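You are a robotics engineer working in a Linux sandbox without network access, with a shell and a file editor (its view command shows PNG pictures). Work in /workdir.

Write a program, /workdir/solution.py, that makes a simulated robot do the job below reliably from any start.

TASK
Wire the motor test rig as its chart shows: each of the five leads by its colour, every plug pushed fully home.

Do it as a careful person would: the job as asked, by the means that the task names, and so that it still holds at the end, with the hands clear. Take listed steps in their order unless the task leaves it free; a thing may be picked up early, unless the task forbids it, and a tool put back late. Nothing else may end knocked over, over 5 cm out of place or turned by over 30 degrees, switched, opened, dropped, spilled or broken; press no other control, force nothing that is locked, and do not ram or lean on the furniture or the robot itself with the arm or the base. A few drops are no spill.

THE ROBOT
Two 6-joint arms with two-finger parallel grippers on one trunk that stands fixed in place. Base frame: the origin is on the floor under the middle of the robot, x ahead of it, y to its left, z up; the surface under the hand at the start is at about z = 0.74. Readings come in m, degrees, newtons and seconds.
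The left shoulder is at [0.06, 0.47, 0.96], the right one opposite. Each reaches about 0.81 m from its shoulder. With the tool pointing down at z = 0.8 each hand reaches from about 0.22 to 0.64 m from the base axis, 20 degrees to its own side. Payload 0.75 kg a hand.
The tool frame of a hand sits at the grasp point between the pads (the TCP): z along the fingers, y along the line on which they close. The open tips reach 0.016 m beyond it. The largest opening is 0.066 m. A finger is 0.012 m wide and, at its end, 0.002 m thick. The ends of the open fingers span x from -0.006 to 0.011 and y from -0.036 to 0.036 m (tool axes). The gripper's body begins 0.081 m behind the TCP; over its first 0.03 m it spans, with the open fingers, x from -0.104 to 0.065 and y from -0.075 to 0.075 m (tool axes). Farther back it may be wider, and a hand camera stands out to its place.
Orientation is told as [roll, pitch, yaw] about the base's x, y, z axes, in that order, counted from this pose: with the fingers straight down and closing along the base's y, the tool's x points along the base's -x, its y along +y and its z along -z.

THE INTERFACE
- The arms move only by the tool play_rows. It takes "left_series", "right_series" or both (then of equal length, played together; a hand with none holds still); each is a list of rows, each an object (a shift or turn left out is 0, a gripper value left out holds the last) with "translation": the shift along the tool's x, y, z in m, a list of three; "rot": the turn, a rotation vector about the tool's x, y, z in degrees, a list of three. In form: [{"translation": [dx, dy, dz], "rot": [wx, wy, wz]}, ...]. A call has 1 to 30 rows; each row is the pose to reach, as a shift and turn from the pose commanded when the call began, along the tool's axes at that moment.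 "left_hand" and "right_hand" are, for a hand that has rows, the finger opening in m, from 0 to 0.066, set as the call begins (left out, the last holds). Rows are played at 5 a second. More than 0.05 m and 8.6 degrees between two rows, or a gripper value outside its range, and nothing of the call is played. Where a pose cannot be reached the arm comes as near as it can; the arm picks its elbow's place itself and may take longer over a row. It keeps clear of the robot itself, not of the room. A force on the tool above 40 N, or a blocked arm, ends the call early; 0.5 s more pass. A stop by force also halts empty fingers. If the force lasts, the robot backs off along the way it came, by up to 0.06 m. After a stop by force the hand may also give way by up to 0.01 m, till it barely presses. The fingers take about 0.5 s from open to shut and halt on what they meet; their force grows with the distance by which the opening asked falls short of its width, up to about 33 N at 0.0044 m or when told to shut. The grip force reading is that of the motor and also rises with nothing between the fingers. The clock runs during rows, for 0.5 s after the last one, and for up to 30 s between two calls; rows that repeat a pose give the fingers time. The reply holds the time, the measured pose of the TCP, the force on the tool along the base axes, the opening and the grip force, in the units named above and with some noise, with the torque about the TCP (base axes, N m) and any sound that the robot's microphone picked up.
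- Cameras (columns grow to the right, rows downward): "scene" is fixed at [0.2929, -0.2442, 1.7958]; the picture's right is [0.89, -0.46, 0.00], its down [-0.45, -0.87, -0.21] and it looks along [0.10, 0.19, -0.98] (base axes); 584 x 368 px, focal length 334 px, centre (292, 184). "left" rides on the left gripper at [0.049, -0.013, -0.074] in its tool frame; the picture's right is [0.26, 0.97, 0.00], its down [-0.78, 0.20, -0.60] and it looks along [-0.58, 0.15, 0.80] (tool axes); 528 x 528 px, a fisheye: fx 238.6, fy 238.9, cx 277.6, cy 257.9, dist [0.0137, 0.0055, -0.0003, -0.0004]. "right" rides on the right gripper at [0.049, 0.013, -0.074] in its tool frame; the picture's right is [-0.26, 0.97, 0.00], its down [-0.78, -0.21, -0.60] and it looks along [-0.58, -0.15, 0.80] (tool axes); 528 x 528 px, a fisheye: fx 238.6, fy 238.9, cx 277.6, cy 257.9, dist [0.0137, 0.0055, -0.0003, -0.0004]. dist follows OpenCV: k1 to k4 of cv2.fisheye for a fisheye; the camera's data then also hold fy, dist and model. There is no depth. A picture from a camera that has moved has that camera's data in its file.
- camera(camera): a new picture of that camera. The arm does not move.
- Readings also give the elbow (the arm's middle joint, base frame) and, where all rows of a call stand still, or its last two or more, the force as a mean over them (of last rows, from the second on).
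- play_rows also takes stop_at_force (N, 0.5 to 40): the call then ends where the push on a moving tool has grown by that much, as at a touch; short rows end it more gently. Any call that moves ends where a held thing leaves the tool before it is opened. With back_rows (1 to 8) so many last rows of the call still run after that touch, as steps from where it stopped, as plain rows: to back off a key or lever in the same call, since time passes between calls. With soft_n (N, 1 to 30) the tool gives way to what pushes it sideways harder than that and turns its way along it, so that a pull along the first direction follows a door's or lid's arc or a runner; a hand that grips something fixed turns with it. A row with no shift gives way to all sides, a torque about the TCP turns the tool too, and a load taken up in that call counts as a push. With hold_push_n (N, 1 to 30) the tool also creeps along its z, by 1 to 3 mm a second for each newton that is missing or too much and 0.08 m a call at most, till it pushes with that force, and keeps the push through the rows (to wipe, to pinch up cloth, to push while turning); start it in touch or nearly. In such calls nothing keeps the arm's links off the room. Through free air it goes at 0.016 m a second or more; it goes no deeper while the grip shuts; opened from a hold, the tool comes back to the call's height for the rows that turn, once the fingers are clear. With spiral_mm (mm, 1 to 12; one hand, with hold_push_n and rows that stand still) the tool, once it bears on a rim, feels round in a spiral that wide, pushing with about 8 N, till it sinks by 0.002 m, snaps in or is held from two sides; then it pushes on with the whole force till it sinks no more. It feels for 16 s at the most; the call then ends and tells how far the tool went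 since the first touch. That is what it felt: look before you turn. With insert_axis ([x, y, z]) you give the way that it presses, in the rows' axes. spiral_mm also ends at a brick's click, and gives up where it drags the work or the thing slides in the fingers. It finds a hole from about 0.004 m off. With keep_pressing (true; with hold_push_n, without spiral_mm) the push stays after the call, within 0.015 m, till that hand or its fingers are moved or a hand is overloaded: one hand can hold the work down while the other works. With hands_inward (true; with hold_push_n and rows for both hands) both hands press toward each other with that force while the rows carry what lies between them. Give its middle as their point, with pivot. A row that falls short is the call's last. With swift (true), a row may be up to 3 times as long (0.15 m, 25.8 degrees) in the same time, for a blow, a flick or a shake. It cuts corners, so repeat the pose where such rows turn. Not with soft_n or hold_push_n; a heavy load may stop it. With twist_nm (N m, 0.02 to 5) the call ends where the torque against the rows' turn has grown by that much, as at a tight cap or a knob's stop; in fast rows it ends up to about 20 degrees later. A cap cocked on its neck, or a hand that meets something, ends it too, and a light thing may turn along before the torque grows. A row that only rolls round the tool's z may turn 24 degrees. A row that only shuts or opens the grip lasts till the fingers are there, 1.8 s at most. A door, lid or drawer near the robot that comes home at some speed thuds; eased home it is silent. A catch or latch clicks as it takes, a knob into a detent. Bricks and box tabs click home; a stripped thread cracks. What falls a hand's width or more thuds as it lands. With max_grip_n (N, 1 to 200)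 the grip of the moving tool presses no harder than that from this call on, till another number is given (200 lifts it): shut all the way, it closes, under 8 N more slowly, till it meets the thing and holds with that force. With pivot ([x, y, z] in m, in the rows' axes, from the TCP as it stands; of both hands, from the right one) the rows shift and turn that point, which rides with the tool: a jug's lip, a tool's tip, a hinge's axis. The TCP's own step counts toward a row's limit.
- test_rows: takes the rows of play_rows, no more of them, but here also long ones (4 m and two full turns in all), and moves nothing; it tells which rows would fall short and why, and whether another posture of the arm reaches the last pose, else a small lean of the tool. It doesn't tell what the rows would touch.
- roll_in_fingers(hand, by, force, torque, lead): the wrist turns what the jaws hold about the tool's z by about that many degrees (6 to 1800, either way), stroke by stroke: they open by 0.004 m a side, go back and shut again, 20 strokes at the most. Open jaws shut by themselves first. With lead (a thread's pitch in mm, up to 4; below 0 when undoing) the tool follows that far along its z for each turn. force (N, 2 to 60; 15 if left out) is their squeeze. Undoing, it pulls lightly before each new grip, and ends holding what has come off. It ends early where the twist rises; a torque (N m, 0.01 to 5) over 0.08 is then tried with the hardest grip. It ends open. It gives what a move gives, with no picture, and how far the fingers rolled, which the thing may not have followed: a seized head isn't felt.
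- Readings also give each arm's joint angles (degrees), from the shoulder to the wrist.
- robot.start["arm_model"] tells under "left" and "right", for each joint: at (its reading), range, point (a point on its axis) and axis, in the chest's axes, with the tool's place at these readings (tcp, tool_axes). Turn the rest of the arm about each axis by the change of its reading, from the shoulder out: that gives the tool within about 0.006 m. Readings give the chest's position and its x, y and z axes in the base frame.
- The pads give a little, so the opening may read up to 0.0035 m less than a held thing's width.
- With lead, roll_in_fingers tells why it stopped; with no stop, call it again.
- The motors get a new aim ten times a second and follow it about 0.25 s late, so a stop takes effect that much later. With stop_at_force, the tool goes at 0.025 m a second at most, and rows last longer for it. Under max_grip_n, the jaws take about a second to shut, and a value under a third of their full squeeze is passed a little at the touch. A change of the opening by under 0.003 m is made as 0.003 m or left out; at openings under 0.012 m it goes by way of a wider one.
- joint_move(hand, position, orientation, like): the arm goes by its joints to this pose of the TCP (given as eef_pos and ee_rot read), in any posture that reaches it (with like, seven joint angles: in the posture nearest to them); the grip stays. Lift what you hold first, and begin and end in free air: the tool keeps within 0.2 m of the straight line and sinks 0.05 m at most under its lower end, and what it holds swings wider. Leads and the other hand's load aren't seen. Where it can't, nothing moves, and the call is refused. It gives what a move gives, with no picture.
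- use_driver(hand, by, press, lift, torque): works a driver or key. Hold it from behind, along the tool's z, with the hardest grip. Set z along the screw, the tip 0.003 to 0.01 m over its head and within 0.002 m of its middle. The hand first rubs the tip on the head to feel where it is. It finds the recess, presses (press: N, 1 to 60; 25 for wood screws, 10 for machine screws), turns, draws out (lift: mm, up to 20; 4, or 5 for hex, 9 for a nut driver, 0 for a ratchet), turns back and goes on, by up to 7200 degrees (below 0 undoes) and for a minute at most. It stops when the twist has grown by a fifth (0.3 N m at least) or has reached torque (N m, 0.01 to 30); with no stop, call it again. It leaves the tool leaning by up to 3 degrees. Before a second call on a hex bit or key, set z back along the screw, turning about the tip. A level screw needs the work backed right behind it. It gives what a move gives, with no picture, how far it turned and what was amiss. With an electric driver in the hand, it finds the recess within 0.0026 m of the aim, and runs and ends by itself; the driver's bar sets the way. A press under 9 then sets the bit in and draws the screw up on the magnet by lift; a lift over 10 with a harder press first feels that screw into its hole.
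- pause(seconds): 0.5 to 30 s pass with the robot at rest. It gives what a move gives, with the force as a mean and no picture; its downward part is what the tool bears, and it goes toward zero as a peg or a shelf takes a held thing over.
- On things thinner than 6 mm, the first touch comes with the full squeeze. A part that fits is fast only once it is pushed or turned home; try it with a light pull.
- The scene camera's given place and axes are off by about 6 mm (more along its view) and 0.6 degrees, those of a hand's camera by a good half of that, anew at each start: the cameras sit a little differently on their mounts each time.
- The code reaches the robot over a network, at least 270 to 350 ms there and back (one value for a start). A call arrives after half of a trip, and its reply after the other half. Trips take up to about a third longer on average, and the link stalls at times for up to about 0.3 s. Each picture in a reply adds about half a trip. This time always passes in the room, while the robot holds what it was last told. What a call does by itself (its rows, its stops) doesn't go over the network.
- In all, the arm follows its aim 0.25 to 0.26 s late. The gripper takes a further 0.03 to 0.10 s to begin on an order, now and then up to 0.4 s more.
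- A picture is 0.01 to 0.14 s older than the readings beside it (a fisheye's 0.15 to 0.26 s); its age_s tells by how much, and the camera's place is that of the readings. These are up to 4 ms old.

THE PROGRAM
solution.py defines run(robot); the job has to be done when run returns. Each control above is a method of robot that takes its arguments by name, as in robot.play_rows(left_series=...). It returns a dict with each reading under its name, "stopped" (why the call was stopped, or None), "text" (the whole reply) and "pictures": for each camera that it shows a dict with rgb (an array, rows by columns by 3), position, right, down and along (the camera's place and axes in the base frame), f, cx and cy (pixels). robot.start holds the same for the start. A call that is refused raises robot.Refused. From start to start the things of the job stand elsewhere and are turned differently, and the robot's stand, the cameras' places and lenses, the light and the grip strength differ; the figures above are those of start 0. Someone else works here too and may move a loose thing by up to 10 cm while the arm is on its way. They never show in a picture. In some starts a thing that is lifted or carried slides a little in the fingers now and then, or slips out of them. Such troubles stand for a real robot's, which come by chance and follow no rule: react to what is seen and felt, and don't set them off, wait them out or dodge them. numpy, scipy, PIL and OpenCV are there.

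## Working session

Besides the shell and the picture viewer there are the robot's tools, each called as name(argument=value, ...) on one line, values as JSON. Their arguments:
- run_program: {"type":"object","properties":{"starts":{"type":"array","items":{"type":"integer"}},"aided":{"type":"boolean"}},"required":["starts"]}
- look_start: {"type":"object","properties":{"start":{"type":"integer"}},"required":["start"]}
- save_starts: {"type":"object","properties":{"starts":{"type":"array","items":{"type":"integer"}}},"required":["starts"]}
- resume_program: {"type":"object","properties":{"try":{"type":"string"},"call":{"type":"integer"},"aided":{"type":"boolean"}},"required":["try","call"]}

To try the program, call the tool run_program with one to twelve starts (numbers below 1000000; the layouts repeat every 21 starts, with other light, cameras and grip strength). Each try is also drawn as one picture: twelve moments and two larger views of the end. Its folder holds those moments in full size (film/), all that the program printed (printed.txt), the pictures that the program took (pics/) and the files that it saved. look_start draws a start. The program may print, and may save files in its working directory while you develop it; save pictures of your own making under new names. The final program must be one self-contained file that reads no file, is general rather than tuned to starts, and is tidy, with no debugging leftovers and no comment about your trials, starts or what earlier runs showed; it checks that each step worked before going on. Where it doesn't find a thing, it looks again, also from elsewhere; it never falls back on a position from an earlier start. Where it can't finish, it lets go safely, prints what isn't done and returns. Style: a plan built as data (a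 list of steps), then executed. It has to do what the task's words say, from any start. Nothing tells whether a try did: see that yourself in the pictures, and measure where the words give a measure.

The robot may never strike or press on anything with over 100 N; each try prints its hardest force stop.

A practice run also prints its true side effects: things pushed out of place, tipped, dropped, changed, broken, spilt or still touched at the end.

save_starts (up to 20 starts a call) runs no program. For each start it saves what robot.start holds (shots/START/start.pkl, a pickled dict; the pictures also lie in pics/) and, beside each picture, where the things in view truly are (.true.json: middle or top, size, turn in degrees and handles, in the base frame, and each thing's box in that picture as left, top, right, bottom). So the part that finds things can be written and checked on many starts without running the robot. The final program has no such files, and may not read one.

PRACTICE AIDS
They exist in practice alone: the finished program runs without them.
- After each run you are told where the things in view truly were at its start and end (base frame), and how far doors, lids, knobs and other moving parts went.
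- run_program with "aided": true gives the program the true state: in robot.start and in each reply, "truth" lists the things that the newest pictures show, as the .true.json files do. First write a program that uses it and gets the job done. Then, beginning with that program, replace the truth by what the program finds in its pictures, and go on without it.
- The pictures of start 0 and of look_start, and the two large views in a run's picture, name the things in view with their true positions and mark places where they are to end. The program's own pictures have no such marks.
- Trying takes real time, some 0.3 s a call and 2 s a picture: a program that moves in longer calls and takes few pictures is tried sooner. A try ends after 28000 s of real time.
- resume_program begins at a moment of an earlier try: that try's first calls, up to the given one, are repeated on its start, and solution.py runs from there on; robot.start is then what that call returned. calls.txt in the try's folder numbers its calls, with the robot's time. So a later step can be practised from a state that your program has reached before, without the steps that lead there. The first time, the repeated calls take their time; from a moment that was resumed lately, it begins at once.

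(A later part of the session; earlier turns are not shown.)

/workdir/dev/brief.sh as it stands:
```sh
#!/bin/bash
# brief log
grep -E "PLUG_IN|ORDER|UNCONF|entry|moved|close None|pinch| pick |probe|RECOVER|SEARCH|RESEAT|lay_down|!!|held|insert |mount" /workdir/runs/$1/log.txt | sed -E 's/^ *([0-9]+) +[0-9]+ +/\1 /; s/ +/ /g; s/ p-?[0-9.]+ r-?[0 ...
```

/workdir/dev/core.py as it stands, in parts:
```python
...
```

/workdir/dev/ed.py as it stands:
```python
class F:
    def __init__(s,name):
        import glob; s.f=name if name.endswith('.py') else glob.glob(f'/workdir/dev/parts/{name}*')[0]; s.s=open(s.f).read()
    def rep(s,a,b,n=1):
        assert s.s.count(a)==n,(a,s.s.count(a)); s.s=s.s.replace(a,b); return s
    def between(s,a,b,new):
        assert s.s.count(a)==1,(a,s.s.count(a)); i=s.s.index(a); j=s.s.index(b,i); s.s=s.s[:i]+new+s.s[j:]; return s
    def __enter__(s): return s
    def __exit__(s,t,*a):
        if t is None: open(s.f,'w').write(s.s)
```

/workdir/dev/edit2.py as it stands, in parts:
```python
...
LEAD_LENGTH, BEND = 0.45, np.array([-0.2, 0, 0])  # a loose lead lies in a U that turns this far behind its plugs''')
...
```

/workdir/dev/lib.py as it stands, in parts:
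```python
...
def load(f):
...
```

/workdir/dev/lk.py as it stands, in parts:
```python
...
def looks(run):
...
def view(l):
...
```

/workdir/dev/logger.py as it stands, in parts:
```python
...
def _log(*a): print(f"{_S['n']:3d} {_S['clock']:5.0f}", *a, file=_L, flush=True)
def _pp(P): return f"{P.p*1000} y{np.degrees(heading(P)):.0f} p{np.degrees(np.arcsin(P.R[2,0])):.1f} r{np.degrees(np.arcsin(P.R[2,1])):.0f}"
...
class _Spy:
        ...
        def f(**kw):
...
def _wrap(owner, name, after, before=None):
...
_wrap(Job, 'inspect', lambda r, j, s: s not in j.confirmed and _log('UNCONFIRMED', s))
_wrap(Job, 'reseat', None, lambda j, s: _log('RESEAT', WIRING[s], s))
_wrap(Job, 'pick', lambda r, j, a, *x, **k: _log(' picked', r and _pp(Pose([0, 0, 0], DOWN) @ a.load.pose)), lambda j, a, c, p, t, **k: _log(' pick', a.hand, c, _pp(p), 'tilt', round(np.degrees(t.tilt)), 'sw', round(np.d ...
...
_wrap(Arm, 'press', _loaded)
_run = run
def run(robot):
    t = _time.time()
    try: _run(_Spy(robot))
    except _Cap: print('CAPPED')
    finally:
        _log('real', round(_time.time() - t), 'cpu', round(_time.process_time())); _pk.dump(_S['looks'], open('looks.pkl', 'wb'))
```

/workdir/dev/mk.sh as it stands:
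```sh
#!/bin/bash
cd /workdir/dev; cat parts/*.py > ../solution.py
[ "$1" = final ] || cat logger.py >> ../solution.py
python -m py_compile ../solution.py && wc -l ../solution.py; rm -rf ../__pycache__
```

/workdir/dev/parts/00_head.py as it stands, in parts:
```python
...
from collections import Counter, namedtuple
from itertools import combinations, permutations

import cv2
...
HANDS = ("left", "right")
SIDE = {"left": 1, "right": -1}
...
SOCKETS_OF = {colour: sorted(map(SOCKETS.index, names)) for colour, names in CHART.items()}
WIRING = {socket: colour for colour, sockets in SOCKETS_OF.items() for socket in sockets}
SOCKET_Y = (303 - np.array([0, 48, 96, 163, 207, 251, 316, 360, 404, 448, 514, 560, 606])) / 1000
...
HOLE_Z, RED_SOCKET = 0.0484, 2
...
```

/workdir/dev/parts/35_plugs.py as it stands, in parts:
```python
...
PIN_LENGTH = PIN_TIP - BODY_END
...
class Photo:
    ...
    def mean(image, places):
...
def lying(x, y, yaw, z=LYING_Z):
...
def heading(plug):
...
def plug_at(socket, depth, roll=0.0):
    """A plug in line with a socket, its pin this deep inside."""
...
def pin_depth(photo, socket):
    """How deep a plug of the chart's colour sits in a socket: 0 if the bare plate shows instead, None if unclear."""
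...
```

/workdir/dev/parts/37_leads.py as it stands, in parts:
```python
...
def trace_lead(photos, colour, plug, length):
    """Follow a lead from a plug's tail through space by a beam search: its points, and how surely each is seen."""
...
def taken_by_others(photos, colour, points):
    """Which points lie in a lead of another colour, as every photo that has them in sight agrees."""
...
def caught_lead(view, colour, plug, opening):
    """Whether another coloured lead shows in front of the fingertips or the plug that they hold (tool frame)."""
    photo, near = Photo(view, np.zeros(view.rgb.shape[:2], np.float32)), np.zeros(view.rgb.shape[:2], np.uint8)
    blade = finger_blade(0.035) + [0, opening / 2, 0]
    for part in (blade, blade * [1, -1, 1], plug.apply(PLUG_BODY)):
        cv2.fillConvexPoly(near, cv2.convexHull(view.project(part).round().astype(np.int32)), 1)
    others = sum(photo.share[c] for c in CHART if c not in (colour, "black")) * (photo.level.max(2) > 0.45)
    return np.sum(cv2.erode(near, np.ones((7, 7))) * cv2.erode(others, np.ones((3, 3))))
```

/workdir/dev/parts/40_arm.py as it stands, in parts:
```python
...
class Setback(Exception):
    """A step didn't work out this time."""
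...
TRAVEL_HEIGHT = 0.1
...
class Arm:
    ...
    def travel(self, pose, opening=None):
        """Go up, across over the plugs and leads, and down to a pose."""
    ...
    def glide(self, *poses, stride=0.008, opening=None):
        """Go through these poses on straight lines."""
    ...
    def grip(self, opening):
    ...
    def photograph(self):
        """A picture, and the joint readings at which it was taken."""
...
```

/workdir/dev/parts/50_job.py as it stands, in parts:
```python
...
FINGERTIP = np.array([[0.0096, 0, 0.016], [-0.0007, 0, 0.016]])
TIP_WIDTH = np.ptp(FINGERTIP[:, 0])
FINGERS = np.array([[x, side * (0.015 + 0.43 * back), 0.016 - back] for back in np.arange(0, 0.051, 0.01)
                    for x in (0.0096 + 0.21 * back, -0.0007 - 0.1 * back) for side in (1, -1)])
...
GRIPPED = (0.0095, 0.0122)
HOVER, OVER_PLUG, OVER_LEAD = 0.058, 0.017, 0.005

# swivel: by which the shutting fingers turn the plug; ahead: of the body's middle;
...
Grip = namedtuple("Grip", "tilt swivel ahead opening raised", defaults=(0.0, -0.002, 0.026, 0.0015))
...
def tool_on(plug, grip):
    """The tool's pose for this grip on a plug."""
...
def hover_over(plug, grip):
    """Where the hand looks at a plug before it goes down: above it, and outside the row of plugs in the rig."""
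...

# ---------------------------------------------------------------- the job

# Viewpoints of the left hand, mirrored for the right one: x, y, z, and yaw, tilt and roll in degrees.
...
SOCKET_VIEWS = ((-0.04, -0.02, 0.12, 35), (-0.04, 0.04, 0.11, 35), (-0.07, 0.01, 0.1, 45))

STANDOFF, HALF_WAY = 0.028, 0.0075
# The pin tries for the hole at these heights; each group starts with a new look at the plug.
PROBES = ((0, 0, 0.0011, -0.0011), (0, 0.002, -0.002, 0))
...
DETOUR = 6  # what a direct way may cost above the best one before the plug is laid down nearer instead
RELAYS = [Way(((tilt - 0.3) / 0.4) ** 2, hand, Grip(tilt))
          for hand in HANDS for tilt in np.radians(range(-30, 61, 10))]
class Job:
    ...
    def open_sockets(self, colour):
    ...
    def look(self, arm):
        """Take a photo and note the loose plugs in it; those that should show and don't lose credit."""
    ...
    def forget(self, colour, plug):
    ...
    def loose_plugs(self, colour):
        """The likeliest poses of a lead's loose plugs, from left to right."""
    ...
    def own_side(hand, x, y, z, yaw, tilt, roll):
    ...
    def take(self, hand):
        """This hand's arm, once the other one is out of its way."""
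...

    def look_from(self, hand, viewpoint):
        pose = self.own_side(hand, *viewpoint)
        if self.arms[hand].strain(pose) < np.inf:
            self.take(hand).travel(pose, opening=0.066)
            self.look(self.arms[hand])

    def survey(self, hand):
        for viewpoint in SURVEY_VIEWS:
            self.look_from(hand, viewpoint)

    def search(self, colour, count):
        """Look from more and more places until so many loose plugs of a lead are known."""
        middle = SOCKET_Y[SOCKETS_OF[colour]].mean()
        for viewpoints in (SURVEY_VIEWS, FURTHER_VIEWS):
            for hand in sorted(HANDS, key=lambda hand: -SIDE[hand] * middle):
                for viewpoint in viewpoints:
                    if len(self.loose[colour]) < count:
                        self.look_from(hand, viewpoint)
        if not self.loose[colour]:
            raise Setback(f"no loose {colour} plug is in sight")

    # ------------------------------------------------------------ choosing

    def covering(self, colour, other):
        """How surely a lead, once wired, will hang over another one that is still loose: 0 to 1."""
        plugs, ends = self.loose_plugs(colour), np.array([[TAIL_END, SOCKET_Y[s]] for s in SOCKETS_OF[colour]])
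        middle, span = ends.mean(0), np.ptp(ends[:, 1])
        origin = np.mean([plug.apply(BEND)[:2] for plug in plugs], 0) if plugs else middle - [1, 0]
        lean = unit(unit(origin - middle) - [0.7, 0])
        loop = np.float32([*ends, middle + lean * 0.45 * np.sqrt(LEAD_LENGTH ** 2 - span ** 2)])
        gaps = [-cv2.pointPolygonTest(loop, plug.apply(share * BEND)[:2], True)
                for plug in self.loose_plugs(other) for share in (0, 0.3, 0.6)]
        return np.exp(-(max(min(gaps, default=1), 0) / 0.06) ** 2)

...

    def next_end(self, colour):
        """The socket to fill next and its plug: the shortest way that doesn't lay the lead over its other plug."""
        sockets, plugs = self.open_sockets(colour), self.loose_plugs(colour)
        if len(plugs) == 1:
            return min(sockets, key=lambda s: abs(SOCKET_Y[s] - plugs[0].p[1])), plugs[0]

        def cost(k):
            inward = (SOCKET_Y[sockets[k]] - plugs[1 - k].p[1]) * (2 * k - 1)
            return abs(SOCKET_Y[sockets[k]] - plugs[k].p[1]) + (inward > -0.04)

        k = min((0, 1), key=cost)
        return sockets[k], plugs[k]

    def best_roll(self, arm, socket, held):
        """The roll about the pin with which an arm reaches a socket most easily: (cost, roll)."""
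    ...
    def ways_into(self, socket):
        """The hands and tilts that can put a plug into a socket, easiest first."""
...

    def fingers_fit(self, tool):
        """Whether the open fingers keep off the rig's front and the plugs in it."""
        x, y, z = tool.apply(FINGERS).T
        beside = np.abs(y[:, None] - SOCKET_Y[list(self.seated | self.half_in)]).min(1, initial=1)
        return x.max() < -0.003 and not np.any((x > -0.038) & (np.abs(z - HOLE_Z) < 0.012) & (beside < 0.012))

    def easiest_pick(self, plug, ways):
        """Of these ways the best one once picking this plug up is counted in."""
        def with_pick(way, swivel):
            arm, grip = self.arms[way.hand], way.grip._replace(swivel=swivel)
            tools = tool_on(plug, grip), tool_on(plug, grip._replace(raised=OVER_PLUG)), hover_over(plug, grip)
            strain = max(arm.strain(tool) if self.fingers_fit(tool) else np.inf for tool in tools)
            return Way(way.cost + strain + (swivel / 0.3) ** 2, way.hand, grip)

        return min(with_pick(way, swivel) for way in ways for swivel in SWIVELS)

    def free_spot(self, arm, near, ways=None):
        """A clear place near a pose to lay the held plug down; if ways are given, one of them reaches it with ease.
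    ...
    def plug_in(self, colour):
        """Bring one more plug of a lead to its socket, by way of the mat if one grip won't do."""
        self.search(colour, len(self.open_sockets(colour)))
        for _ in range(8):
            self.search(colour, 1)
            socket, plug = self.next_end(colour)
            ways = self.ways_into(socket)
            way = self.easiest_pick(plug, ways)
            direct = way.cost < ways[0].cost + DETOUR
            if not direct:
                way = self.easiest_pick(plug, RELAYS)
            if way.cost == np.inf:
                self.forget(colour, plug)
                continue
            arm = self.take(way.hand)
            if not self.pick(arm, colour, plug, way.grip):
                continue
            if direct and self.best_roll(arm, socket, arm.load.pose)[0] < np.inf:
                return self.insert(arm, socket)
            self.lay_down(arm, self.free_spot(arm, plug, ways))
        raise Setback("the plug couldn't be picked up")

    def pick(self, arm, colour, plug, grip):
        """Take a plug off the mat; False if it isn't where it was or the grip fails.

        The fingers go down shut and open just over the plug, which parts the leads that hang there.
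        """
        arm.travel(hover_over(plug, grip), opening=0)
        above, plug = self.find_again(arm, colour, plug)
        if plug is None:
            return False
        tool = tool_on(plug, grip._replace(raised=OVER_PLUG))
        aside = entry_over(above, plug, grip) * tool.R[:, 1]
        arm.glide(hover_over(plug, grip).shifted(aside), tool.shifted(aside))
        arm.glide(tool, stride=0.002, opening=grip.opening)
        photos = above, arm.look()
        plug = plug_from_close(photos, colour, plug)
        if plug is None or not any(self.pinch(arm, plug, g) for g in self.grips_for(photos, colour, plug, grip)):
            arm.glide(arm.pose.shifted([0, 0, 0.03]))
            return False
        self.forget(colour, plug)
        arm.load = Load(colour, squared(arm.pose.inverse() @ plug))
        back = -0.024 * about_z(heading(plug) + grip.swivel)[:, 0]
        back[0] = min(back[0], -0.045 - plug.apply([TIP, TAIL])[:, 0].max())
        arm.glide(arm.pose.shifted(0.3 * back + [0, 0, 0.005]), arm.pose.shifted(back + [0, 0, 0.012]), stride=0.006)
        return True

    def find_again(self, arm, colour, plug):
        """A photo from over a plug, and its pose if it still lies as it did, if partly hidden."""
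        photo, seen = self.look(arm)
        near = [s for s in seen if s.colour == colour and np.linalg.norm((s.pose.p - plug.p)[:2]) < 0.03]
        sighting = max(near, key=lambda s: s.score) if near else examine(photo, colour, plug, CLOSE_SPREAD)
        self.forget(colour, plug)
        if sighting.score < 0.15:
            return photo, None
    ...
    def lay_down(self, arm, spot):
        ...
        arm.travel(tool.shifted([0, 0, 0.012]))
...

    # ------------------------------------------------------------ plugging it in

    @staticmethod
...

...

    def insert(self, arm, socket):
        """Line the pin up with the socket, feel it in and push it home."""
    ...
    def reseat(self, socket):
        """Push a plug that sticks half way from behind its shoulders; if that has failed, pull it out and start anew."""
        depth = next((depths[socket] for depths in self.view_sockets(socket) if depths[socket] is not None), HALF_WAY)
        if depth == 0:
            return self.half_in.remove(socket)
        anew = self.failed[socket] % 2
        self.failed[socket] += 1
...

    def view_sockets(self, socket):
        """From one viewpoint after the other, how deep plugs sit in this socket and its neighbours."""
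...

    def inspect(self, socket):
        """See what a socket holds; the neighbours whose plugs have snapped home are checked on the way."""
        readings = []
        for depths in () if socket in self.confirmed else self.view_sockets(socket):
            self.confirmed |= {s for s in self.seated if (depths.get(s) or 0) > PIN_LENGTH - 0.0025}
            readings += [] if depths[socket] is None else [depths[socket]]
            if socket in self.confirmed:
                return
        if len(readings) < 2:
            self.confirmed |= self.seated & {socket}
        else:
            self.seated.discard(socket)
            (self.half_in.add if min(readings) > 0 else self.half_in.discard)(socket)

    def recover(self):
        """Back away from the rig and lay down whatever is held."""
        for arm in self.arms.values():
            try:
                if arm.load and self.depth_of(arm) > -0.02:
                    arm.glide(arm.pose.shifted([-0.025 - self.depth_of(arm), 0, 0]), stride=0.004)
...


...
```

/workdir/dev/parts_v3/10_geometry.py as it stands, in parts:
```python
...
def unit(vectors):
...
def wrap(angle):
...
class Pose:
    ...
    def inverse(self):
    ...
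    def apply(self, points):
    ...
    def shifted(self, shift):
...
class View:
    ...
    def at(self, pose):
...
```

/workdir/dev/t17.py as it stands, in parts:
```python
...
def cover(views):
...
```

```bash
cd /workdir && sed -n 352,385p runs/012_start16/log.txt | cut -c1-220; dev/brief.sh 012_start16 | sed -n 6,10p | cut -c1-900; grep -E 'depth (5|7) ' runs/012_start16/log.txt
```

```text
205   408   glide [-50.9  55.   35. ] err [-6.2 -2.5  0.1] [ 0.3  0.3 -0.1] dq 0.78 0.07 1.43 0.33 0.33 0.33 F [-9.7  3.7  8.4]
206   408     sight left True [-0.2  0.4  0.1] [-0. -0.  0.]
206   408       true purple [-52.3  59.4   5.8] [0.488, 0.128, 0.746] 58.0 90
206   408   close [-52.6  53.9   5.8] y58 p-0.4 r-1 from [-52.4  54.1   5.7] y57 p-0.7 r1
207   411   glide [-51.1  54.8  19.6] err [-4.  -4.4  9.8] [ 0.1 -0.1  0.4] dq 0.81 -0.52 0.63 0.47 1.79 0.39 F [-17.   11.2  17.2]
207   411   pinch False [-52.6  53.9   5.8] y58 p-0.4 r-1 [-2.  26.   1.5]
208   413   glide [-51.1  54.8  23.1] err [-5.3 -2.9  7.1] [ 0.  -0.   0.4] dq 0.76 -0.66 1.45 0.45 1.11 0.59 F [-16.4  11.2  13.2]
208   413   pinch False [-52.6  53.9   5.8] y58 p-0.4 r-1 [-2. 26.  5.]
209   415   glide [-56.4  52.   60.2] err [-3.8  4.1 -9.9] [0.5 1.3 0.1] dq 0.55 2.92 1.67 0.82 -0.23 -0.38 F [-1.9 -1.4 -7.6]
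209   415  picked False
209   415  pick left purple [-52.4  54.1   5.7] y57 p-0.7 r1 tilt 20 sw -12
210   418   travel left [-63.7  55.   76. ] err [ 0.4 -0.1 -0.6] [ 0.1 -0.3  0.2] dq -0.06 0.44 -0.08 0.07 0.24 0.17 F [ 1.1 -2.5  1. ]
211   418     sight left True [ 0.1 -0.1 -0.3] [0. 0. 0.]
211   418       true yellow [-14.2  55.6  47.8] [0.526, 0.124, 0.788] 1.0 90
211   418     saw red [-126.  116.    6.] -5 0.54; purple [-53.  54.   6.] 57 0.62;
211   418   entry 4.0
212   421   glide [-53.9  57.6  35.1] err [ 1.2 -0.   1.4] [-0.4 -0.2  0. ] dq 0.02 0.06 1.16 0.40 -0.08 -0.20 F [-5.8  4.7  3. ]
213   423   glide [-51.1  54.8  35.1] err [-7.   1.8 -1. ] [0.8 0.7 1.3] dq 0.27 0.16 1.51 0.44 1.10 1.21 F [-18.3  15.7   8.3]
214   423     sight left True [ 0.1 -0.1  0.2] [ 0.2 -0.1  0.2]
214   423       true purple [-52.2  59.3   5.9] [0.488, 0.128, 0.746] 58.0 90
214   423   close [-52.5  53.4   5.8] y58 p-0.2 r0 from [-52.6  53.8   5.8] y57 p-0.4 r1
215   426       !! ['stopped in row 8 (left hand): the force on the tool passed its limit at 40 N (the readings are from after the stop); the commanded pose is now the measured one']
215   426 RECOVER Halted('stopped in row 8 (left hand): the force on the tool passed its limit at 40 N (the readings are from after the stop); the commanded pose is now the measured one')
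216   428   grip 0.026 0.0259 [-209.3 -421.5  220.2]
216   428 PLUG_IN purple [9]
216   428  pick left purple [-52.6  53.8   5.8] y57 p-0.4 r1 tilt 20 sw -12
217   430   glide [-57.8  55.3 120. ] err [ 2.7 -1.1 -2.6] [-0.1 -0.1 -0.7] dq -0.12 2.79 0.48 0.22 -0.50 -0.77 F [ 1.  -0.7 -2.9]
218   432   jump left [-65.2  54.1 127.4] err [ 1.7  0.9 -5.6] [0.2 0.2 0.1] dq -0.20 2.05 0.14 0.30 -0.04 -0.19 F [ 5.6 -6.1 -0.3]
219   434   travel left [-63.7  54.8  76.1] err [-0.3  1.  -0.7] [-0.  -0.2 -0. ] dq 0.12 0.10 0.56 0.17 -0.18 -0.02 F [ 1.7 -0.4  0.7]
220   434     sight left True [-0.  -0.2 -0.1] [-0.1  0.1 -0.2]
220   434       true yellow [-14.2  55.5  47.9] [0.526, 0.124, 0.788] 1.0 90
220   434     saw red [-126.  116.    6.] -4 0.58; red [-119.  203.    6.] -2 0.51; purple [-53.  53.   6.] 57 0.51;
220   434   entry 4.0
221   438   glide [-54.2  57.2  35.1] err [ 1.2 -0.6  1.9] [-0.1 -0.3 -0.1] dq 0.14 0.21 0.81 0.18 0.31 -0.18 F [-4.   4.3  2.8]
127 PLUG_IN purple [9, 11] | 127 pick right purple [-64.6 -47.8 5.9] y7 t 35 | pinch True [-64.4 -47.9 5.9] y7 p-0.4 r1 | 136 insert 11 r 0.0 | held p4.4 [-0.8 -0.1 3.4] 0.8 0.0108 | probe False 0.0 | probe False 0.0 | probe False 1.1 | probe False -1.1 | held p-3.8 [-0. 0.1 -1.2] 0.72 0.0108 | probe True 0.0 | !! SNAP
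166 PLUG_IN purple [9] | 166 pick right purple [-75.7 39.5 5.7] y9 t 45 sw 24 | moved | 169 pick left purple [-53.3 54. 5.9] y55 t 20 sw -12 | entry 4.0 | pinch False [-53.2 54.2 5.8] y55 p-0.3 r1 | pinch False [-53.2 54.2 5.8] y55 p-0.3 r1 [-2. 26. 5.] | 177 pick left purple [-52.9 54.2 5.7] y55 t 20 sw -12 | pinch False [-53. 54.1 5.8] y55 p-0.1 r-1 [ 1. 26. 1.5] | pinch False [-53. 54.1 5.8] y55 p-0.1 r-1 [ 1. 26. 5.] | 185 pick left purple [-53. 54. 5.9] y54 t 20 sw -12 | pinch False [-52.8 54.1 5.8] y56 p-0.6 r0 [-5. 26. 1.5] | pinch False [-52.8 54.1 5.8] y56 p-0.6 r0 [-5. 26. 5.] | 193 pick left purple [-52.5 54.5 5.2] y56 t 20 sw -12 | pinch False [-52.8 54. 5.7] y56 p-0.4 r0 [-8. 26. 1.5] | pinch False [-52.8 54. 5.7] y56 p-0.4 r0 [-8. 26. 5.] | 201 pick left purple [-52.9 53.9 5.9] y56 t 20 sw -12 | pinch False [-52.6 53.9 5.8] y58 p-0.4 r-1 | pinch False [-52.6 53.9 5.8] y58 p
215 RECOVER Halted('stopped in row 8 (left hand): the force on the tool passed its limit at 40 N (the readings
216 PLUG_IN purple [9] | 216 pick left purple [-52.6 53.8 5.8] y57 t 20 sw -12 | entry 4.0 | pinch False [-52.7 53.6 5.7] y57 p-0.6 r-0 [ 1. 26. 1.5] | pinch False [-52.7 53.6 5.7] y57 p-0.6 r-0 [ 1. 26. 5.] | 226 pick left purple [-52.8 53.5 5.8] y57 t 20 sw -12 | entry 4.0 | pinch False [-52.9 52.7 5.6] y58 p-0.5 r-1 [-5. 26. 1.5] | pinch False [-52.9 52.7 5.6] y58 p-0.5 r-1 [-5. 26. 5.] | 234 pick left purple [-53. 52.6 5.9] y58 t 20 sw -12 | entry 4.0 | pinch False [-49.7 48.9 6.1] y57 p0.1 r-0 [-8. 26. 1.5] | pinch False [-49.7 48.9 6.1] y57 p0.1 r-0 [-8. 26. 5.] | 242 pick left purple [-53.2 52.3 5.9] y58 t 20 sw -12 | entry -7.0 | pinch False [-50.6 47.5 5.7] y58 p-1.1 r-0 | pinch False [-50.6 47.5 5.7] y58 p-1.1 r-0 [-2. 26. 5.] | 254 pick right purple [-50.2 47.5 5.8] y59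 t 50 | pinch True [-49.4 47.2 5.8] y54 p-0.7 r-0 [ 1. 26. 1.5] | 262 insert 9 r 0.0 | held p1.9 [-0.8 -0.3 2
296 PLUG_IN red [2, 3] | 297 pick left red [-119.2 203.2 5.9] y-2 t 35 | pinch True [-118.2 202.5 5.9] y-5 p-0.7 r-1 | 306 insert 2 r 6.0 | held p-0.5 [-0.6 -0. 0.4] 0.64 0.0108 | probe True 0.0 | !! SNAP
392   770     depth 5 11.7
392   770     depth 7 13.2
395   780     depth 7 12.7
```

```bash
cd /workdir && python - <<'E'
import pickle,numpy as np
L=pickle.load(open('runs/012_start16/looks.pkl','rb'))
last=None
for l in L:
    for t in l['truth'] or []:
        if 'plug' in t['name'] and t['name'].startswith('yellow') and abs(t['centre'][1]-0.124)<0.004 and t['centre'][2]>0.78:
            if t['centre']!=last: print(l['n'],t['centre'],t['yaw'],t['tilt']); last=t['centre']
E
sed -n 96,112p runs/012_start16/log.txt | cut -c1-200; sed -n 136,150p runs/012_start16/log.txt | cut -c1-200
```

```text
34 [0.487, 0.126, 0.787] 91.0 90
44 [0.528, 0.124, 0.788] 90.0 91
179 [0.527, 0.124, 0.788] 91.0 90
203 [0.526, 0.124, 0.788] 91.0 90
244 [0.527, 0.124, 0.788] 91.0 90
247 [0.527, 0.125, 0.788] 88.0 91
256 [0.526, 0.124, 0.788] 89.0 90
 55   124   travel left [-58.  -55.6  59.7] err [ 0.1  1.  -2. ] [ 0.2 -0.1 -0. ] dq 0.19 0.46 0.09 0.01 0.25 0.00 F [ 0.4 -1.3  1.7]
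 56   124     sight left True [-0.1 -0.3 -0. ] [ 0.  -0.   0.1]
 56   124       true yellow [-51.5 -53.6  44.1] [0.488, 0.016, 0.785] 0.0 90
 56   124     held [-0.6  0.1  1.2] y-0 p-1.1 r0 tip [-0.6 -0.1  0.7] 0.87 0.0108
 57   126   glide [-37.7 -55.8  60.9] err [ 1.   1.1 -1.3] [0.2 0.2 0. ] dq 0.04 0.48 0.73 0.37 -0.00 -0.38 F [-4.3  6.1  1.7]
 58   128   glide [-32.2 -55.8  60.9] err [-0.8  0.4 -0.1] [0.  0.  0.1] dq 0.16 0.26 1.07 0.19 -0.05 0.01 F [-3.1  5.2  0.9]
 59   129   glide [-26.2 -55.8  60.9] err [-1.8 -0.5 -0.6] [0.1 0.2 0.2] dq 0.30 0.37 0.87 0.42 0.30 0.05 F [-6.8  8.1  2.5]
 60   131   press 3 x 3.3 tip [  1.8 -57.2  47.9] err [-1.4 -0.2 -0.5] [0.2 0.1 0. ] dq 1.61 0.45 1.11 0.73 0.31 0.03 F [-7.7  3.7  1.5]
 61   133   press 8 x 4.3 tip [  6.  -57.3  47.9] err [ 1.6 -0.2 -0.7] [ 0.5 -0.3 -0.4] dq 3.60 0.97 0.82 1.43 0.34 -0.51 F [-11.8   3.7  -1.2]
 61   133  probe True 0.0 left yellow
 62   134       !! ['heard: snap']
 62   134   press 12 x 8.5 tip [ 10.6 -57.3  48. ] err [ 2.  -0.1 -0.7] [ 0.7 -0.6 -0.7] dq 5.36 1.09 1.17 1.78 0.28 -0.54 F [-13.6   2.4  -3.6]
 63   136   press 0 x -16.4 tip [-16.  -56.9  47.8] err [ 0.3  0.  -0.6] [ 0.3 -0.3 -0.4] dq 0.04 1.45 0.56 -0.14 -0.06 -0.30 F [ 0.1 -0.9 -4.4]
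 64   139   grip 0.021 0.0208 [-17.9 -55.8  60.3]
 65   141   glide [-29.9 -52.6  90.2] err [ 0.2 -0.   0.6] [-0.2 -0.2  0.2] dq -0.10 2.32 0.08 -0.07 -0.18 0.42 F [ 4.3 -6.  -2.9]
 66   141     sight left True [0.2 0.4 0.2] [-0.   0.  -0.1]
 66   141       true yellow [-11.6 -54.3  47.1] [0.528, 0.015, 0.788] 0.0 91
 77   168     held [-0.2 -0.1  1.6] y0 p0.2 r-0 tip [-0.2  0.   1.7] 0.8 0.0108
 78   171   glide [ -36.4 -102.2   60.8] err [-0.7 -1.2 -3.8] [-0.3  0.5 -0.1] dq 0.14 0.63 0.65 0.16 0.04 -0.10 F [-4.2 -4.6  0.8]
 79   172   glide [ -30.9 -102.2   60.8] err [ 0.  -0.2 -0.9] [-0.1  0.2  0. ] dq 0.14 0.58 0.53 0.16 0.10 -0.20 F [-3.1 -3.8  1.3]
 80   174   glide [ -24.9 -102.2   60.8] err [-1.4  0.4  0.8] [-0.1  0.3  0.1] dq 0.23 0.37 0.62 0.45 0.30 -0.44 F [-5.6 -5.8  1.7]
 81   175   press 3 x 3.6 tip [   2.2 -100.6   49.2] err [-1.4  0.4  0.9] [-0.1  0.1  0.2] dq 1.50 0.41 0.99 0.77 0.25 -0.27 F [-5.1 -1.1  0.3]
 82   177   press 8 x 4.7 tip [   6.1 -100.8   49.4] err [ 1.3 -0.1  0.8] [-0.2 -0.4  0.7] dq 3.38 0.69 1.26 1.42 0.01 -0.64 F [-9.1  0.7 -1.9]
 82   177  probe True 0.0 right blue
 83   179   press 12 x 8.6 tip [   8.7 -100.9   49.3] err [-0.  -0.1  0.7] [-0.6 -0.6  0.7] dq 5.27 0.78 1.66 1.67 0.47 -0.16 F [-16.1  -2.1  -1.7]
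 84   181       !! ['heard: snap']
 84   181   press 15 x 11.2 tip [  13.1 -100.5   49.4] err [1.7 0.2 0.7] [-0.5 -0.8  0.7] dq 6.43 1.12 1.44 2.18 0.61 -0.21 F [-20.4  -2.   -2.3]
 85   182   press 0 x -14.2 tip [ -14.3 -100.4   49.1] err [-0.1  0.6  0.7] [-0.1 -0.4  0.4] dq 0.13 1.33 0.56 -0.27 -0.16 -0.11 F [-0.1  0.6  0. ]
 86   184   grip 0.021 0.0208 [ -15.9 -102.7   61.1]
 87   186   glide [ -27.9 -105.8   90.9] err [ 1.2 -0.6  0. ] [ 0.  -0.1 -0.2] dq -0.22 2.47 -0.20 -0.01 0.05 -0.08 F [ 4.9  4.2 -1.9]
 88   186     sight right True [ 0.2 -0.6 -0.3] [-0.1  0.  -0.1]
 88   186       true blue t [-10.2 -97.9  47.6] [0.529, -0.029, 0.788] 0.0 91
```

```bash
cd /workdir/dev && cp -r parts parts_v4 && cat > e50.py <<'E'
from ed import F
with F('00') as f:
    f.rep("from itertools import combinations, permutations\n", "from itertools import product\n")
with F('37') as f:
    f.rep("return np.sum(cv2.erode(near, np.ones((7, 7))) * cv2.erode(others, np.ones((3, 3))))", "return np.sum(cv2.erode(near, np.ones((7, 7))) * cv2.erode(others, np.ones((3, 3)))) > 25")
with F('50') as f:
    f.rep('''# ---------------------------------------------------------------- the job
''', '''def holds_on(photos, colour, path, sure):
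    """Where a traced lead can be pinched and drawn away from the plug at its start: (cost, the place, the pull)."""
    space = np.mgrid[-0.004:0.0121:0.004, -0.012:0.0121:0.004, 0:0.0301:0.005].reshape(3, -1).T
    for k in range(3, min(len(path) - 1, 26)):
        way = unit(path[k + 1] - path[k - 1])
        pull = TUG * unit(way * [1, 1, 0])
        if sure[k - 1:k + 2].min() > 0.6 and abs(way[2]) < 0.6 and -0.31 < (path[k] + pull)[0] < -0.06:
            place = lying(*path[k, :2], wrap(2 * np.arctan2(way[1], way[0])) / 2, path[k, 2])
            beside = taken_by_others(photos, colour, place.apply(space)).sum()
            ahead = taken_by_others(photos, colour, np.linspace(place.apply(space), place.apply(space) + pull, 6)).sum(1)
            yield 0.1 * k + beside + 0.2 * ahead.max(), place, pull


# ---------------------------------------------------------------- the job
''')
    f.rep("HOVER, OVER_PLUG, OVER_LEAD = 0.058, 0.017, 0.005\n", "HOVER, OVER_PLUG, OVER_LEAD, TUG = 0.058, 0.017, 0.005, 0.07\n")
    f.rep("STANDOFF, HALF_WAY = 0.028, 0.0075\n", '''# Leads that have to cross others go in late, so that they come to lie on top.
LEAD_ORDER = ("red", "yellow", "blue", "purple", "black")
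STANDOFF, HALF_WAY, HOME = 0.028, 0.0075, PIN_LENGTH - 0.0013
''')
    f.between("    def look_from(self, hand, viewpoint):", "    def survey(", '''    def look_from(self, hand, viewpoint):
        """A photo from a viewpoint; None if the hand doesn't get there."""
        pose = self.own_side(hand, *viewpoint)
        if self.arms[hand].strain(pose) == np.inf:
            return None
        self.take(hand).travel(pose, opening=0.066)
        return self.look(self.arms[hand])[0]

    def look_over(self, x, y, z, tilt, hands=HANDS):
        """A photo from a place, by the hand and with the roll that get there most easily."""
        options = [(hand, (x, SIDE[hand] * y, z, 0, tilt, roll)) for roll in (0, -12, -24) for hand in hands]
        return self.look_from(*min(options, key=lambda o: self.arms[o[0]].strain(self.own_side(o[0], *o[1]))))

''')
    f.rep('''        if not self.loose[colour]:
            raise Setback(f"no loose {colour} plug is in sight")
''', '')
    f.between("    def covering(self, colour, other):", "    def next_end(", '''    def would_cover(self, colour, other):
        """Whether a lead, once wired, would hang over a plug of another one that has a long way to go."""
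        own, others = SOCKET_Y[SOCKETS_OF[colour]], SOCKET_Y[SOCKETS_OF[other]]
        return np.abs(own[:, None] - others).min() > 0.2 and any(
            own.min() - 0.04 < plug.p[1] < own.max() + 0.04 for plug in self.loose_plugs(other))

    def lead_order(self):
        """The leads still to wire; each waits for those that it would cover."""
        colours = [c for c in LEAD_ORDER if not self.seated.issuperset(SOCKETS_OF[c])]
        return sorted(colours, key=lambda c: max(k + 0.5 * (other != c) for k, other in enumerate(colours)
                                                 if other == c or self.would_cover(c, other)))

''')
    f.between("    def fingers_fit(self, tool):", "    def easiest_pick(", '''    def fingers_fit(self, tool):
        """Whether the open fingers keep off the rig's front and the plugs in it."""
        plugs = [[x, SOCKET_Y[s], HOLE_Z] for s in self.seated | self.half_in for x in np.arange(-0.045, 0, 0.005)]
        x, y, z = tool.inverse().apply(np.reshape(plugs, (-1, 3))).T
        back = FINGERTIP[0, 2] - z
        near = (back > -0.007) & (x < 0.017 + 0.21 * back) & (x > -0.008 - 0.1 * back) & (np.abs(y) < 0.021 + 0.43 * back)
        return tool.apply(FINGERS)[:, 0].max() < -0.003 and not near.any()

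''')
    f.rep('''            tools = tool_on(plug, grip), tool_on(plug, grip._replace(raised=OVER_PLUG)), hover_over(plug, grip)
            strain = max(arm.strain(tool) if self.fingers_fit(tool) else np.inf for tool in tools)
''', '''            strain = self.strain_along(arm, tool_on(plug, grip), tool_on(plug, grip._replace(raised=OVER_PLUG)),
                                       hover_over(plug, grip))
''')
    f.rep('''    def easiest_pick(''', '''    def strain_along(self, arm, *tools):
        return max(arm.strain(tool) for tool in tools) if all(map(self.fingers_fit, tools)) else np.inf

    def easiest_pick(''')
    f.between("        self.search(colour, len(self.open_sockets(colour)))", "    def pick(self", '''        self.search(colour, len(self.open_sockets(colour)))
        for _ in range(8):
            self.search(colour, 1)
            if not self.loose[colour]:
                self.tug(colour, None)
                continue
            socket, plug = self.next_end(colour)
            ways = self.ways_into(socket)
            way = self.easiest_pick(plug, ways)
            direct = way.cost < ways[0].cost + DETOUR
            if not direct:
                way = self.easiest_pick(plug, RELAYS)
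            if way.cost == np.inf or self.failed[colour] >= 2:
                self.tug(colour, plug)
            elif self.pick(arm := self.take(way.hand), colour, plug, way.grip):
                if direct and self.best_roll(arm, socket, arm.load.pose)[0] < np.inf:
                    return self.insert(arm, socket)
                self.lay_down(arm, self.free_spot(arm, plug, ways))
        raise Setback("the plug couldn't be picked up")

''')
    f.rep('''            arm.glide(arm.pose.shifted([0, 0, 0.03]))
            return False
''', '''            self.failed[colour] += 1
            arm.glide(arm.pose.shifted([0, 0, 0.03]))
            return False
''')
    f.rep('''stride=0.006)
        return True

''', '''stride=0.006)
        arm.glide(arm.pose.shifted([0, 0, TRAVEL_HEIGHT - arm.pose.p[2]]), stride=0.02)
        if caught_lead(arm.photograph()[0].at(arm.mount), colour, arm.load.pose, arm.opening):
            self.failed[colour] += 2
            self.lay_down(arm, plug.shifted(back))
            return False
        self.failed[colour] = 0
        return True

''')
    f.rep('''    # ------------------------------------------------------------ plugging it in
''', '''    def trace(self, colour, plug):
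        """Photos of a lead and its course from a loose plug on, followed from the other end if that is in its socket."""
        fixed = [plug_at(s, PIN_LENGTH) for s in SOCKETS_OF[colour] if s not in self.open_sockets(colour)]
        known = [end.p[1] for end in fixed + [plug] if end]
        if not known:
            raise Setback("no plug of this lead is in sight")
        margin = 0.08 if plug else 0.2
        places = zip((-0.11, -0.19) * 3, np.linspace(max(known) + margin, min(known) - margin, 6))
        photos = list(filter(None, [self.look_over(x, y, 0.13, 10) for x, y in places]))
        if fixed:
            return photos, *(column[::-1] for column in trace_lead(photos, colour, fixed[0], LEAD_LENGTH))
        return photos, *trace_lead(photos, colour, plug, LEAD_LENGTH / 2)

    def tug(self, colour, plug):
        """Draw a plug that is hidden or can't be gripped where it lies into the open by its lead."""
        holds, options = holds_on(*self.trace(colour, plug), colour), []
        self.failed[colour] = 0
        if plug:
            self.forget(colour, plug)
        for (cost, place, pull), hand, tilt, about in product(holds, HANDS, np.radians([0, -15, 15, 30]), (0, np.pi)):
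            tool = tool_on(lying(*place.p[:2], heading(place) + about), Grip(tilt, raised=max(place.p[2] - 0.005, 0.0005)))
            strain = self.strain_along(self.arms[hand], tool, tool.shifted([0, 0, HOVER]), tool.shifted(pull))
            options.append((cost + strain + (tilt / 0.3) ** 2 + about, hand, tool, pull))
        cost, hand, tool, pull = min(options, key=lambda option: option[0], default=[np.inf] * 4)
        if cost == np.inf:
            raise Setback("the lead can't be got hold of")
        arm = self.take(hand)
        arm.travel(tool.shifted([0, 0, HOVER]), opening=0.018)
        arm.look()
        arm.glide(tool.shifted([0, 0, 0.012]), tool, stride=0.004)
        arm.grip(0)
        arm.glide(tool.shifted(0.1 * pull + [0, 0, 0.004]), tool.shifted(pull + [0, 0, 0.004]), stride=0.006)
        arm.grip(0.018)
        arm.glide(arm.pose.shifted([0, 0, HOVER]), stride=0.012)
        self.loose[colour] = []
        self.look_over(-0.12, (tool.p + pull)[1], 0.12, 10, [hand])

    # ------------------------------------------------------------ plugging it in
''')
    f.rep("def holds_on(photos, colour, path, sure):", "def holds_on(photos, path, sure, colour):")
    f.rep('''        depth = next((depths[socket] for depths in self.view_sockets(socket) if depths[socket] is not None), HALF_WAY)
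        if depth == 0:
            return self.half_in.remove(socket)
''', '''        depth = self.inspect(socket) or HALF_WAY
        if socket not in self.half_in:
            return None
''')
    f.between("    def view_sockets(self, socket):", "    def recover(self):", '''    def inspect(self, socket):
        """See how deep a plug sits in a socket, if that shows; its neighbours are checked on the way."""
        hand, readings = self.ways_into(socket)[0].hand, []
        for x, aside, z, tilt in SOCKET_VIEWS:
            if socket in self.confirmed:
                return PIN_LENGTH
            photo = self.look_over(x, SOCKET_Y[socket] + SIDE[hand] * aside, z, tilt, [hand])
            depths = {s: pin_depth(photo, s) for s in WIRING if photo and abs(SOCKET_Y[s] - photo.view.pose.p[1]) < 0.11}
            self.confirmed |= {s for s in self.seated if (depths.get(s) or 0) > HOME + 0.0004}
            readings += [] if depths.get(socket) is None else [depths[socket]]
        if len(readings) < 2 or socket in self.confirmed:
            self.confirmed |= self.seated & {socket}
            return None
        depth = np.median(readings)
        for sockets, member in ((self.seated, depth > HOME), (self.confirmed, depth > HOME), (self.half_in, 0 < depth <= HOME)):
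            (sockets.add if member else sockets.discard)(socket)
        return depth

''')
with F('logger.py') as f:
    f.rep("_wrap(Job, 'reseat',", """_wrap(Job, 'tug', lambda r, j, c, p: _log(' tugged'), lambda j, c, p: _log('TUG', c, p and _pp(p)))
_wrap(Job, 'trace', lambda r, j, c, p: (_log(' trace', len(r[0]), 'from', r[1][0] * 1000, 'sure', r[2].mean()), _S['looks'][-1].update(path=r[1], sure=r[2])))
def _caught_after(r, v, c, p, o):
    if r: _log('  CAUGHT'); cv2.imwrite(f"caught{_S['n']}.png", v.rgb[..., ::-1])
_wrap(globals(), 'caught_lead', _caught_after)
_wrap(Job, 'reseat',""")
E
python e50.py && sed -i 's/PLUG_IN|ORDER|UNCONF/PLUG_IN|TUG|trace|CAUGHT|ORDER|UNCONF/' brief.sh && ./mk.sh && cat t32.py | head -50
```

```text
1776 ../solution.py
from core import *
lay=pickle.load(open('lay.pkl','rb')); rig=pickle.load(open('rigs.pkl','rb'))
class R: pass
for k in range(20):
    r=R(); r.start=pickle.load(open(f'/workdir/shots/{k}/start.pkl','rb')); r.start.setdefault('text','')
    j=Job(r); y=rig[k][1] if k!=3 else 0.022; j.calibration.values[:2]=[0.543-0.53,y]; B=j.calibration.base()
    for t in lay[k]:
        if 'plug' in t['name']:
            p=B.apply(t['centre']); j.remember(Sighting(t['name'].split()[0],lying(p[0]-0.005,p[1],wrap(np.radians(t['yaw']-90))),1))
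    out=[]
    for c in j.lead_order():
        P=j.loose_plugs(c)
        if len(P)<2: out.append(c+'?'); continue
        first=j.next_end(c)[0]; o=c+':'
        for s,p in sorted(zip(j.open_sockets(c),P),key=lambda a:a[0]!=first):
            W=j.ways_into(s); w=j.easiest_pick(p,W); o+=f" {s}{w.hand[0]+('%+d'%np.degrees(w.grip.swivel).round() if w.grip.swivel else '') if w.cost<W[0].cost+DETOUR else 'RELAY(%d)'%(p.p[1]*1000)}"
        out.append(o)
    print(k,y,' | '.join(out))
```

```bash
cd /workdir/dev && cat > e51.py <<'E'
from ed import F
with F('50') as f:
    f.rep("np.mgrid[-0.004:0.0121:0.004, -0.012:0.0121:0.004, 0:0.0301:0.005]", "np.mgrid[-0.008:0.0081:0.004, -0.012:0.0121:0.004, 0:0.0301:0.005]")
    f.rep('''np.radians([0, -15, 15, 30]), (0, np.pi)):
            tool = tool_on(lying(*place.p[:2], heading(place) + about), Grip(tilt, raised=max(place.p[2] - 0.005, 0.0005)))
''', '''np.radians([2, -15, 15, 30]), (0, np.pi)):
            grip = Grip(tilt, ahead=-np.copysign(TIP_WIDTH / 2, tilt), raised=max(place.p[2] - 0.005, 0.0005))
            tool = tool_on(lying(*place.p[:2], heading(place) + about), grip)
''')
E
python e51.py && ./mk.sh && cat core.py && time python t32.py; cat t38.py
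```

```text
1777 ../solution.py
import glob as _g
for _f in sorted(_g.glob('/workdir/dev/parts/*.py')): exec(compile(open(_f).read(),_f,'exec'))
import pickle, json, time, sys
np.set_printoptions(precision=4,suppress=True,linewidth=180)
def save(n,im): cv2.imwrite('/workdir/v/'+n+'.png',np.ascontiguousarray(im[...,::-1] if im.ndim==3 else im))
def grid(ims,n):
    ims=list(ims)
    while len(ims)%n: ims.append(np.zeros_like(ims[0]))
    return np.vstack([np.hstack(ims[i:i+n]) for i in range(0,len(ims),n)])
def loadpic(f):
    f=f.replace('.png',''); d=json.load(open(f+'.json')); d['rgb']=cv2.imread(f+'.png')[...,::-1].copy(); return d
0 -0.028 red: 2l 3l | yellow: 5r 7r | blue: 10r 8r | purple? | black: 1l 6l+12
1 -0.004 red: 2l 3l | yellow: 5l-12 7r | blue: 8r 10r | purple: 11r 9r+12 | black: 1l 6l
2 0.012 red: 2l 3l | yellow: 5l-12 7r | blue: 8r 10r | purple: 11r 9r+12 | black: 6l 1l
3 0.022 red: 2l 3l | yellow: 5l-24 7r | blue: 8r 10r | purple: 11r+12 9RELAY(61) | black: 6l 1l+12
4 0.022000000000000002 red: 2l 3l | yellow: 5RELAY(-120) 7r | blue: 8r 10r | purple: 11r 9r+12 | black: 6l+12 1l
5 -0.04 red: 2l 3l | yellow: 5r 7r | blue: 8r+12 10r+12 | purple: 11r 9r | black: 1l 6RELAY(168)
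6 0.02 red: 2l 3l | yellow: 5l-12 7r | blue: 8r 10r | purple: 11r 9r | black: 6l 1l+12
7 -0.036000000000000004 red: 2l 3l | yellow: 5r 7r | blue: 8r 10r | purple: 11r 9r | black: 1l 6RELAY(162)
8 0.022000000000000002 red: 2l 3l | yellow: 5l-12 7r | blue: 10r 8r | purple: 11r 9r+12 | black: 1l+12 6l
9 0.008000000000000004 red: 2l 3l | yellow: 5l-24 7r | blue: 8r 10r | purple: 11r 9r | black: 6l 1l
10 -0.104 red: 2l 3l-24 | yellow: 5r 7r | blue: 8r-12 10r-12 | purple: 11r 9r | black: 6RELAY(222) 1l
11 0.08600000000000001 red: 2l 3l | yellow: 5l-12 7r-12 | blue: 8r 10r | purple: 11r+24 9RELAY(92) | black: 1l 6l
12 -0.034 yellow: 5l 7r | blue: 8r+12 10r+12 | purple: 11r 9r+24 | red: 2l 3l | black: 6RELAY(218) 1l+12
13 0.0019999999999999983 red: 3l 2l | yellow: 7r 5l | blue: 10r 8r | purple: 11r 9r+12 | black: 6l+12 1l+12
14 0.022000000000000002 red: 2l 3l | yellow: 5RELAY(-200) 7r-12 | blue: 10r-12 8r-12 | purple: 11r 9r | black: 1l 6l+12
15 0.004 red: 2l 3l | yellow: 5RELAY(-187) 7r | blue: 8r 10r | purple: 11r 9r | black: 6l 1l+12
16 0.06 red: 2l+12 3l | yellow: 5l 7r | blue: 8r 10r | purple: 11r 9r+24 | black: 6l 1l
17 0.068 red: 2l 3l | yellow: 5l 7l-12 | blue: 8r 10r | purple: 11r 9r+24 | black: 6l+12 1l
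18 0.006000000000000002 red: 2l 3l+12 | yellow: 5l-12 7r | blue: 8r-12 10r-12 | purple? | black: 6l+12 1l+12
19 0.0019999999999999983 red: 2l 3l | yellow: 5l-12 7r | blue: 8r 10r | purple: 11r 9r | black: 6l+12 1l
from lk import *
run,a,b=sys.argv[1],int(sys.argv[2]),int(sys.argv[3])
L=[l for l in looks(run) if a<=l['n']<=b]; P=[photo(l) for l in L]; print([l['n'] for l in L])
o=true_origin(looks(run)); T=[]
for c,s in zip(sys.argv[4::2],sys.argv[5::2]):
    t=time.time(); path,sure=trace_lead(P,c,plug_at(int(s),PIN_LENGTH),LEAD_LENGTH); T.append((path,sure))
    print(c,round(time.time()-t,1),'end',(path[-1]*1000).round(),[(p*1000).round() for l in L[::-1] for n,p,_,_ in true_plugs(l,o) if n==c][:2]); print(''.join(str(min(int(x*10),9)) for x in sure))
ims=[]
for l,ph in list(zip(L,P))[:6]:
    im=(255*(ph.view.rgb/200).clip(0,1)**0.7).astype(np.uint8)
    for path,sure in T:
        for p,s in zip(ph.view.project(path),sure): cv2.circle(im,tuple(p.round().astype(int)),1,(255,255,255) if s>0.6 else (255,0,0),-1)
    ims.append(im[::-1,::-1][168:,24:504])
save('a',grid(ims,3))
real	0m46.898s
user	0m46.927s
sys	0m0.080s
```

```bash
cd /workdir/dev && python - <<'E'
import pickle
from ed import F
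ids=[round(pickle.load(open(f'/workdir/shots/{k}/start.pkl','rb'))['left_eef_pos'][0],3) for k in range(20)]
print(ids)
with F('logger.py') as f:
    f.rep("_run = run\n", f"""def _force(j, c):
    if _S['force'] and c in ('red', 'purple') and (c, len(j.open_sockets(c))) not in _S: _S[c, len(j.open_sockets(c))] = 1; j.failed[c] = 2
_wrap(Job, 'plug_in', None, _force)
_run = run
""")
    f.rep("    t = _time.time()\n", f"    t = _time.time(); _S['force'] = any(abs(robot.start['left_eef_pos'][0] - v[0]) + abs(robot.start['left_eef_pos'][1] - v[1]) < 0.002 for v in {[list(pickle.load(open(f'/workdir/shots/{k}/start.pkl','rb'))['left_eef_pos'][:2]) for k in (0,1,2)]})\n")
E
./mk.sh; tail -8 logger.py
```

```text
[0.274, 0.314, 0.366, 0.325, 0.332, 0.329, 0.275, 0.277, 0.31, 0.335, 0.344, 0.312, 0.343, 0.323, 0.314, 0.269, 0.313, 0.309, 0.331, 0.331]
1780 ../solution.py
_wrap(Job, 'plug_in', None, _force)
_run = run
def run(robot):
    t = _time.time(); _S['force'] = any(abs(robot.start['left_eef_pos'][0] - v[0]) + abs(robot.start['left_eef_pos'][1] - v[1]) < 0.002 for v in [[0.2736, 0.0935], [0.3141, 0.1616], [0.3657, 0.2006]])
    try: _run(_Spy(robot))
    except _Cap: print('CAPPED')
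    finally:
        _log('real', round(_time.time() - t), 'cpu', round(_time.process_time())); _pk.dump(_S['looks'], open('looks.pkl', 'wb'))
```

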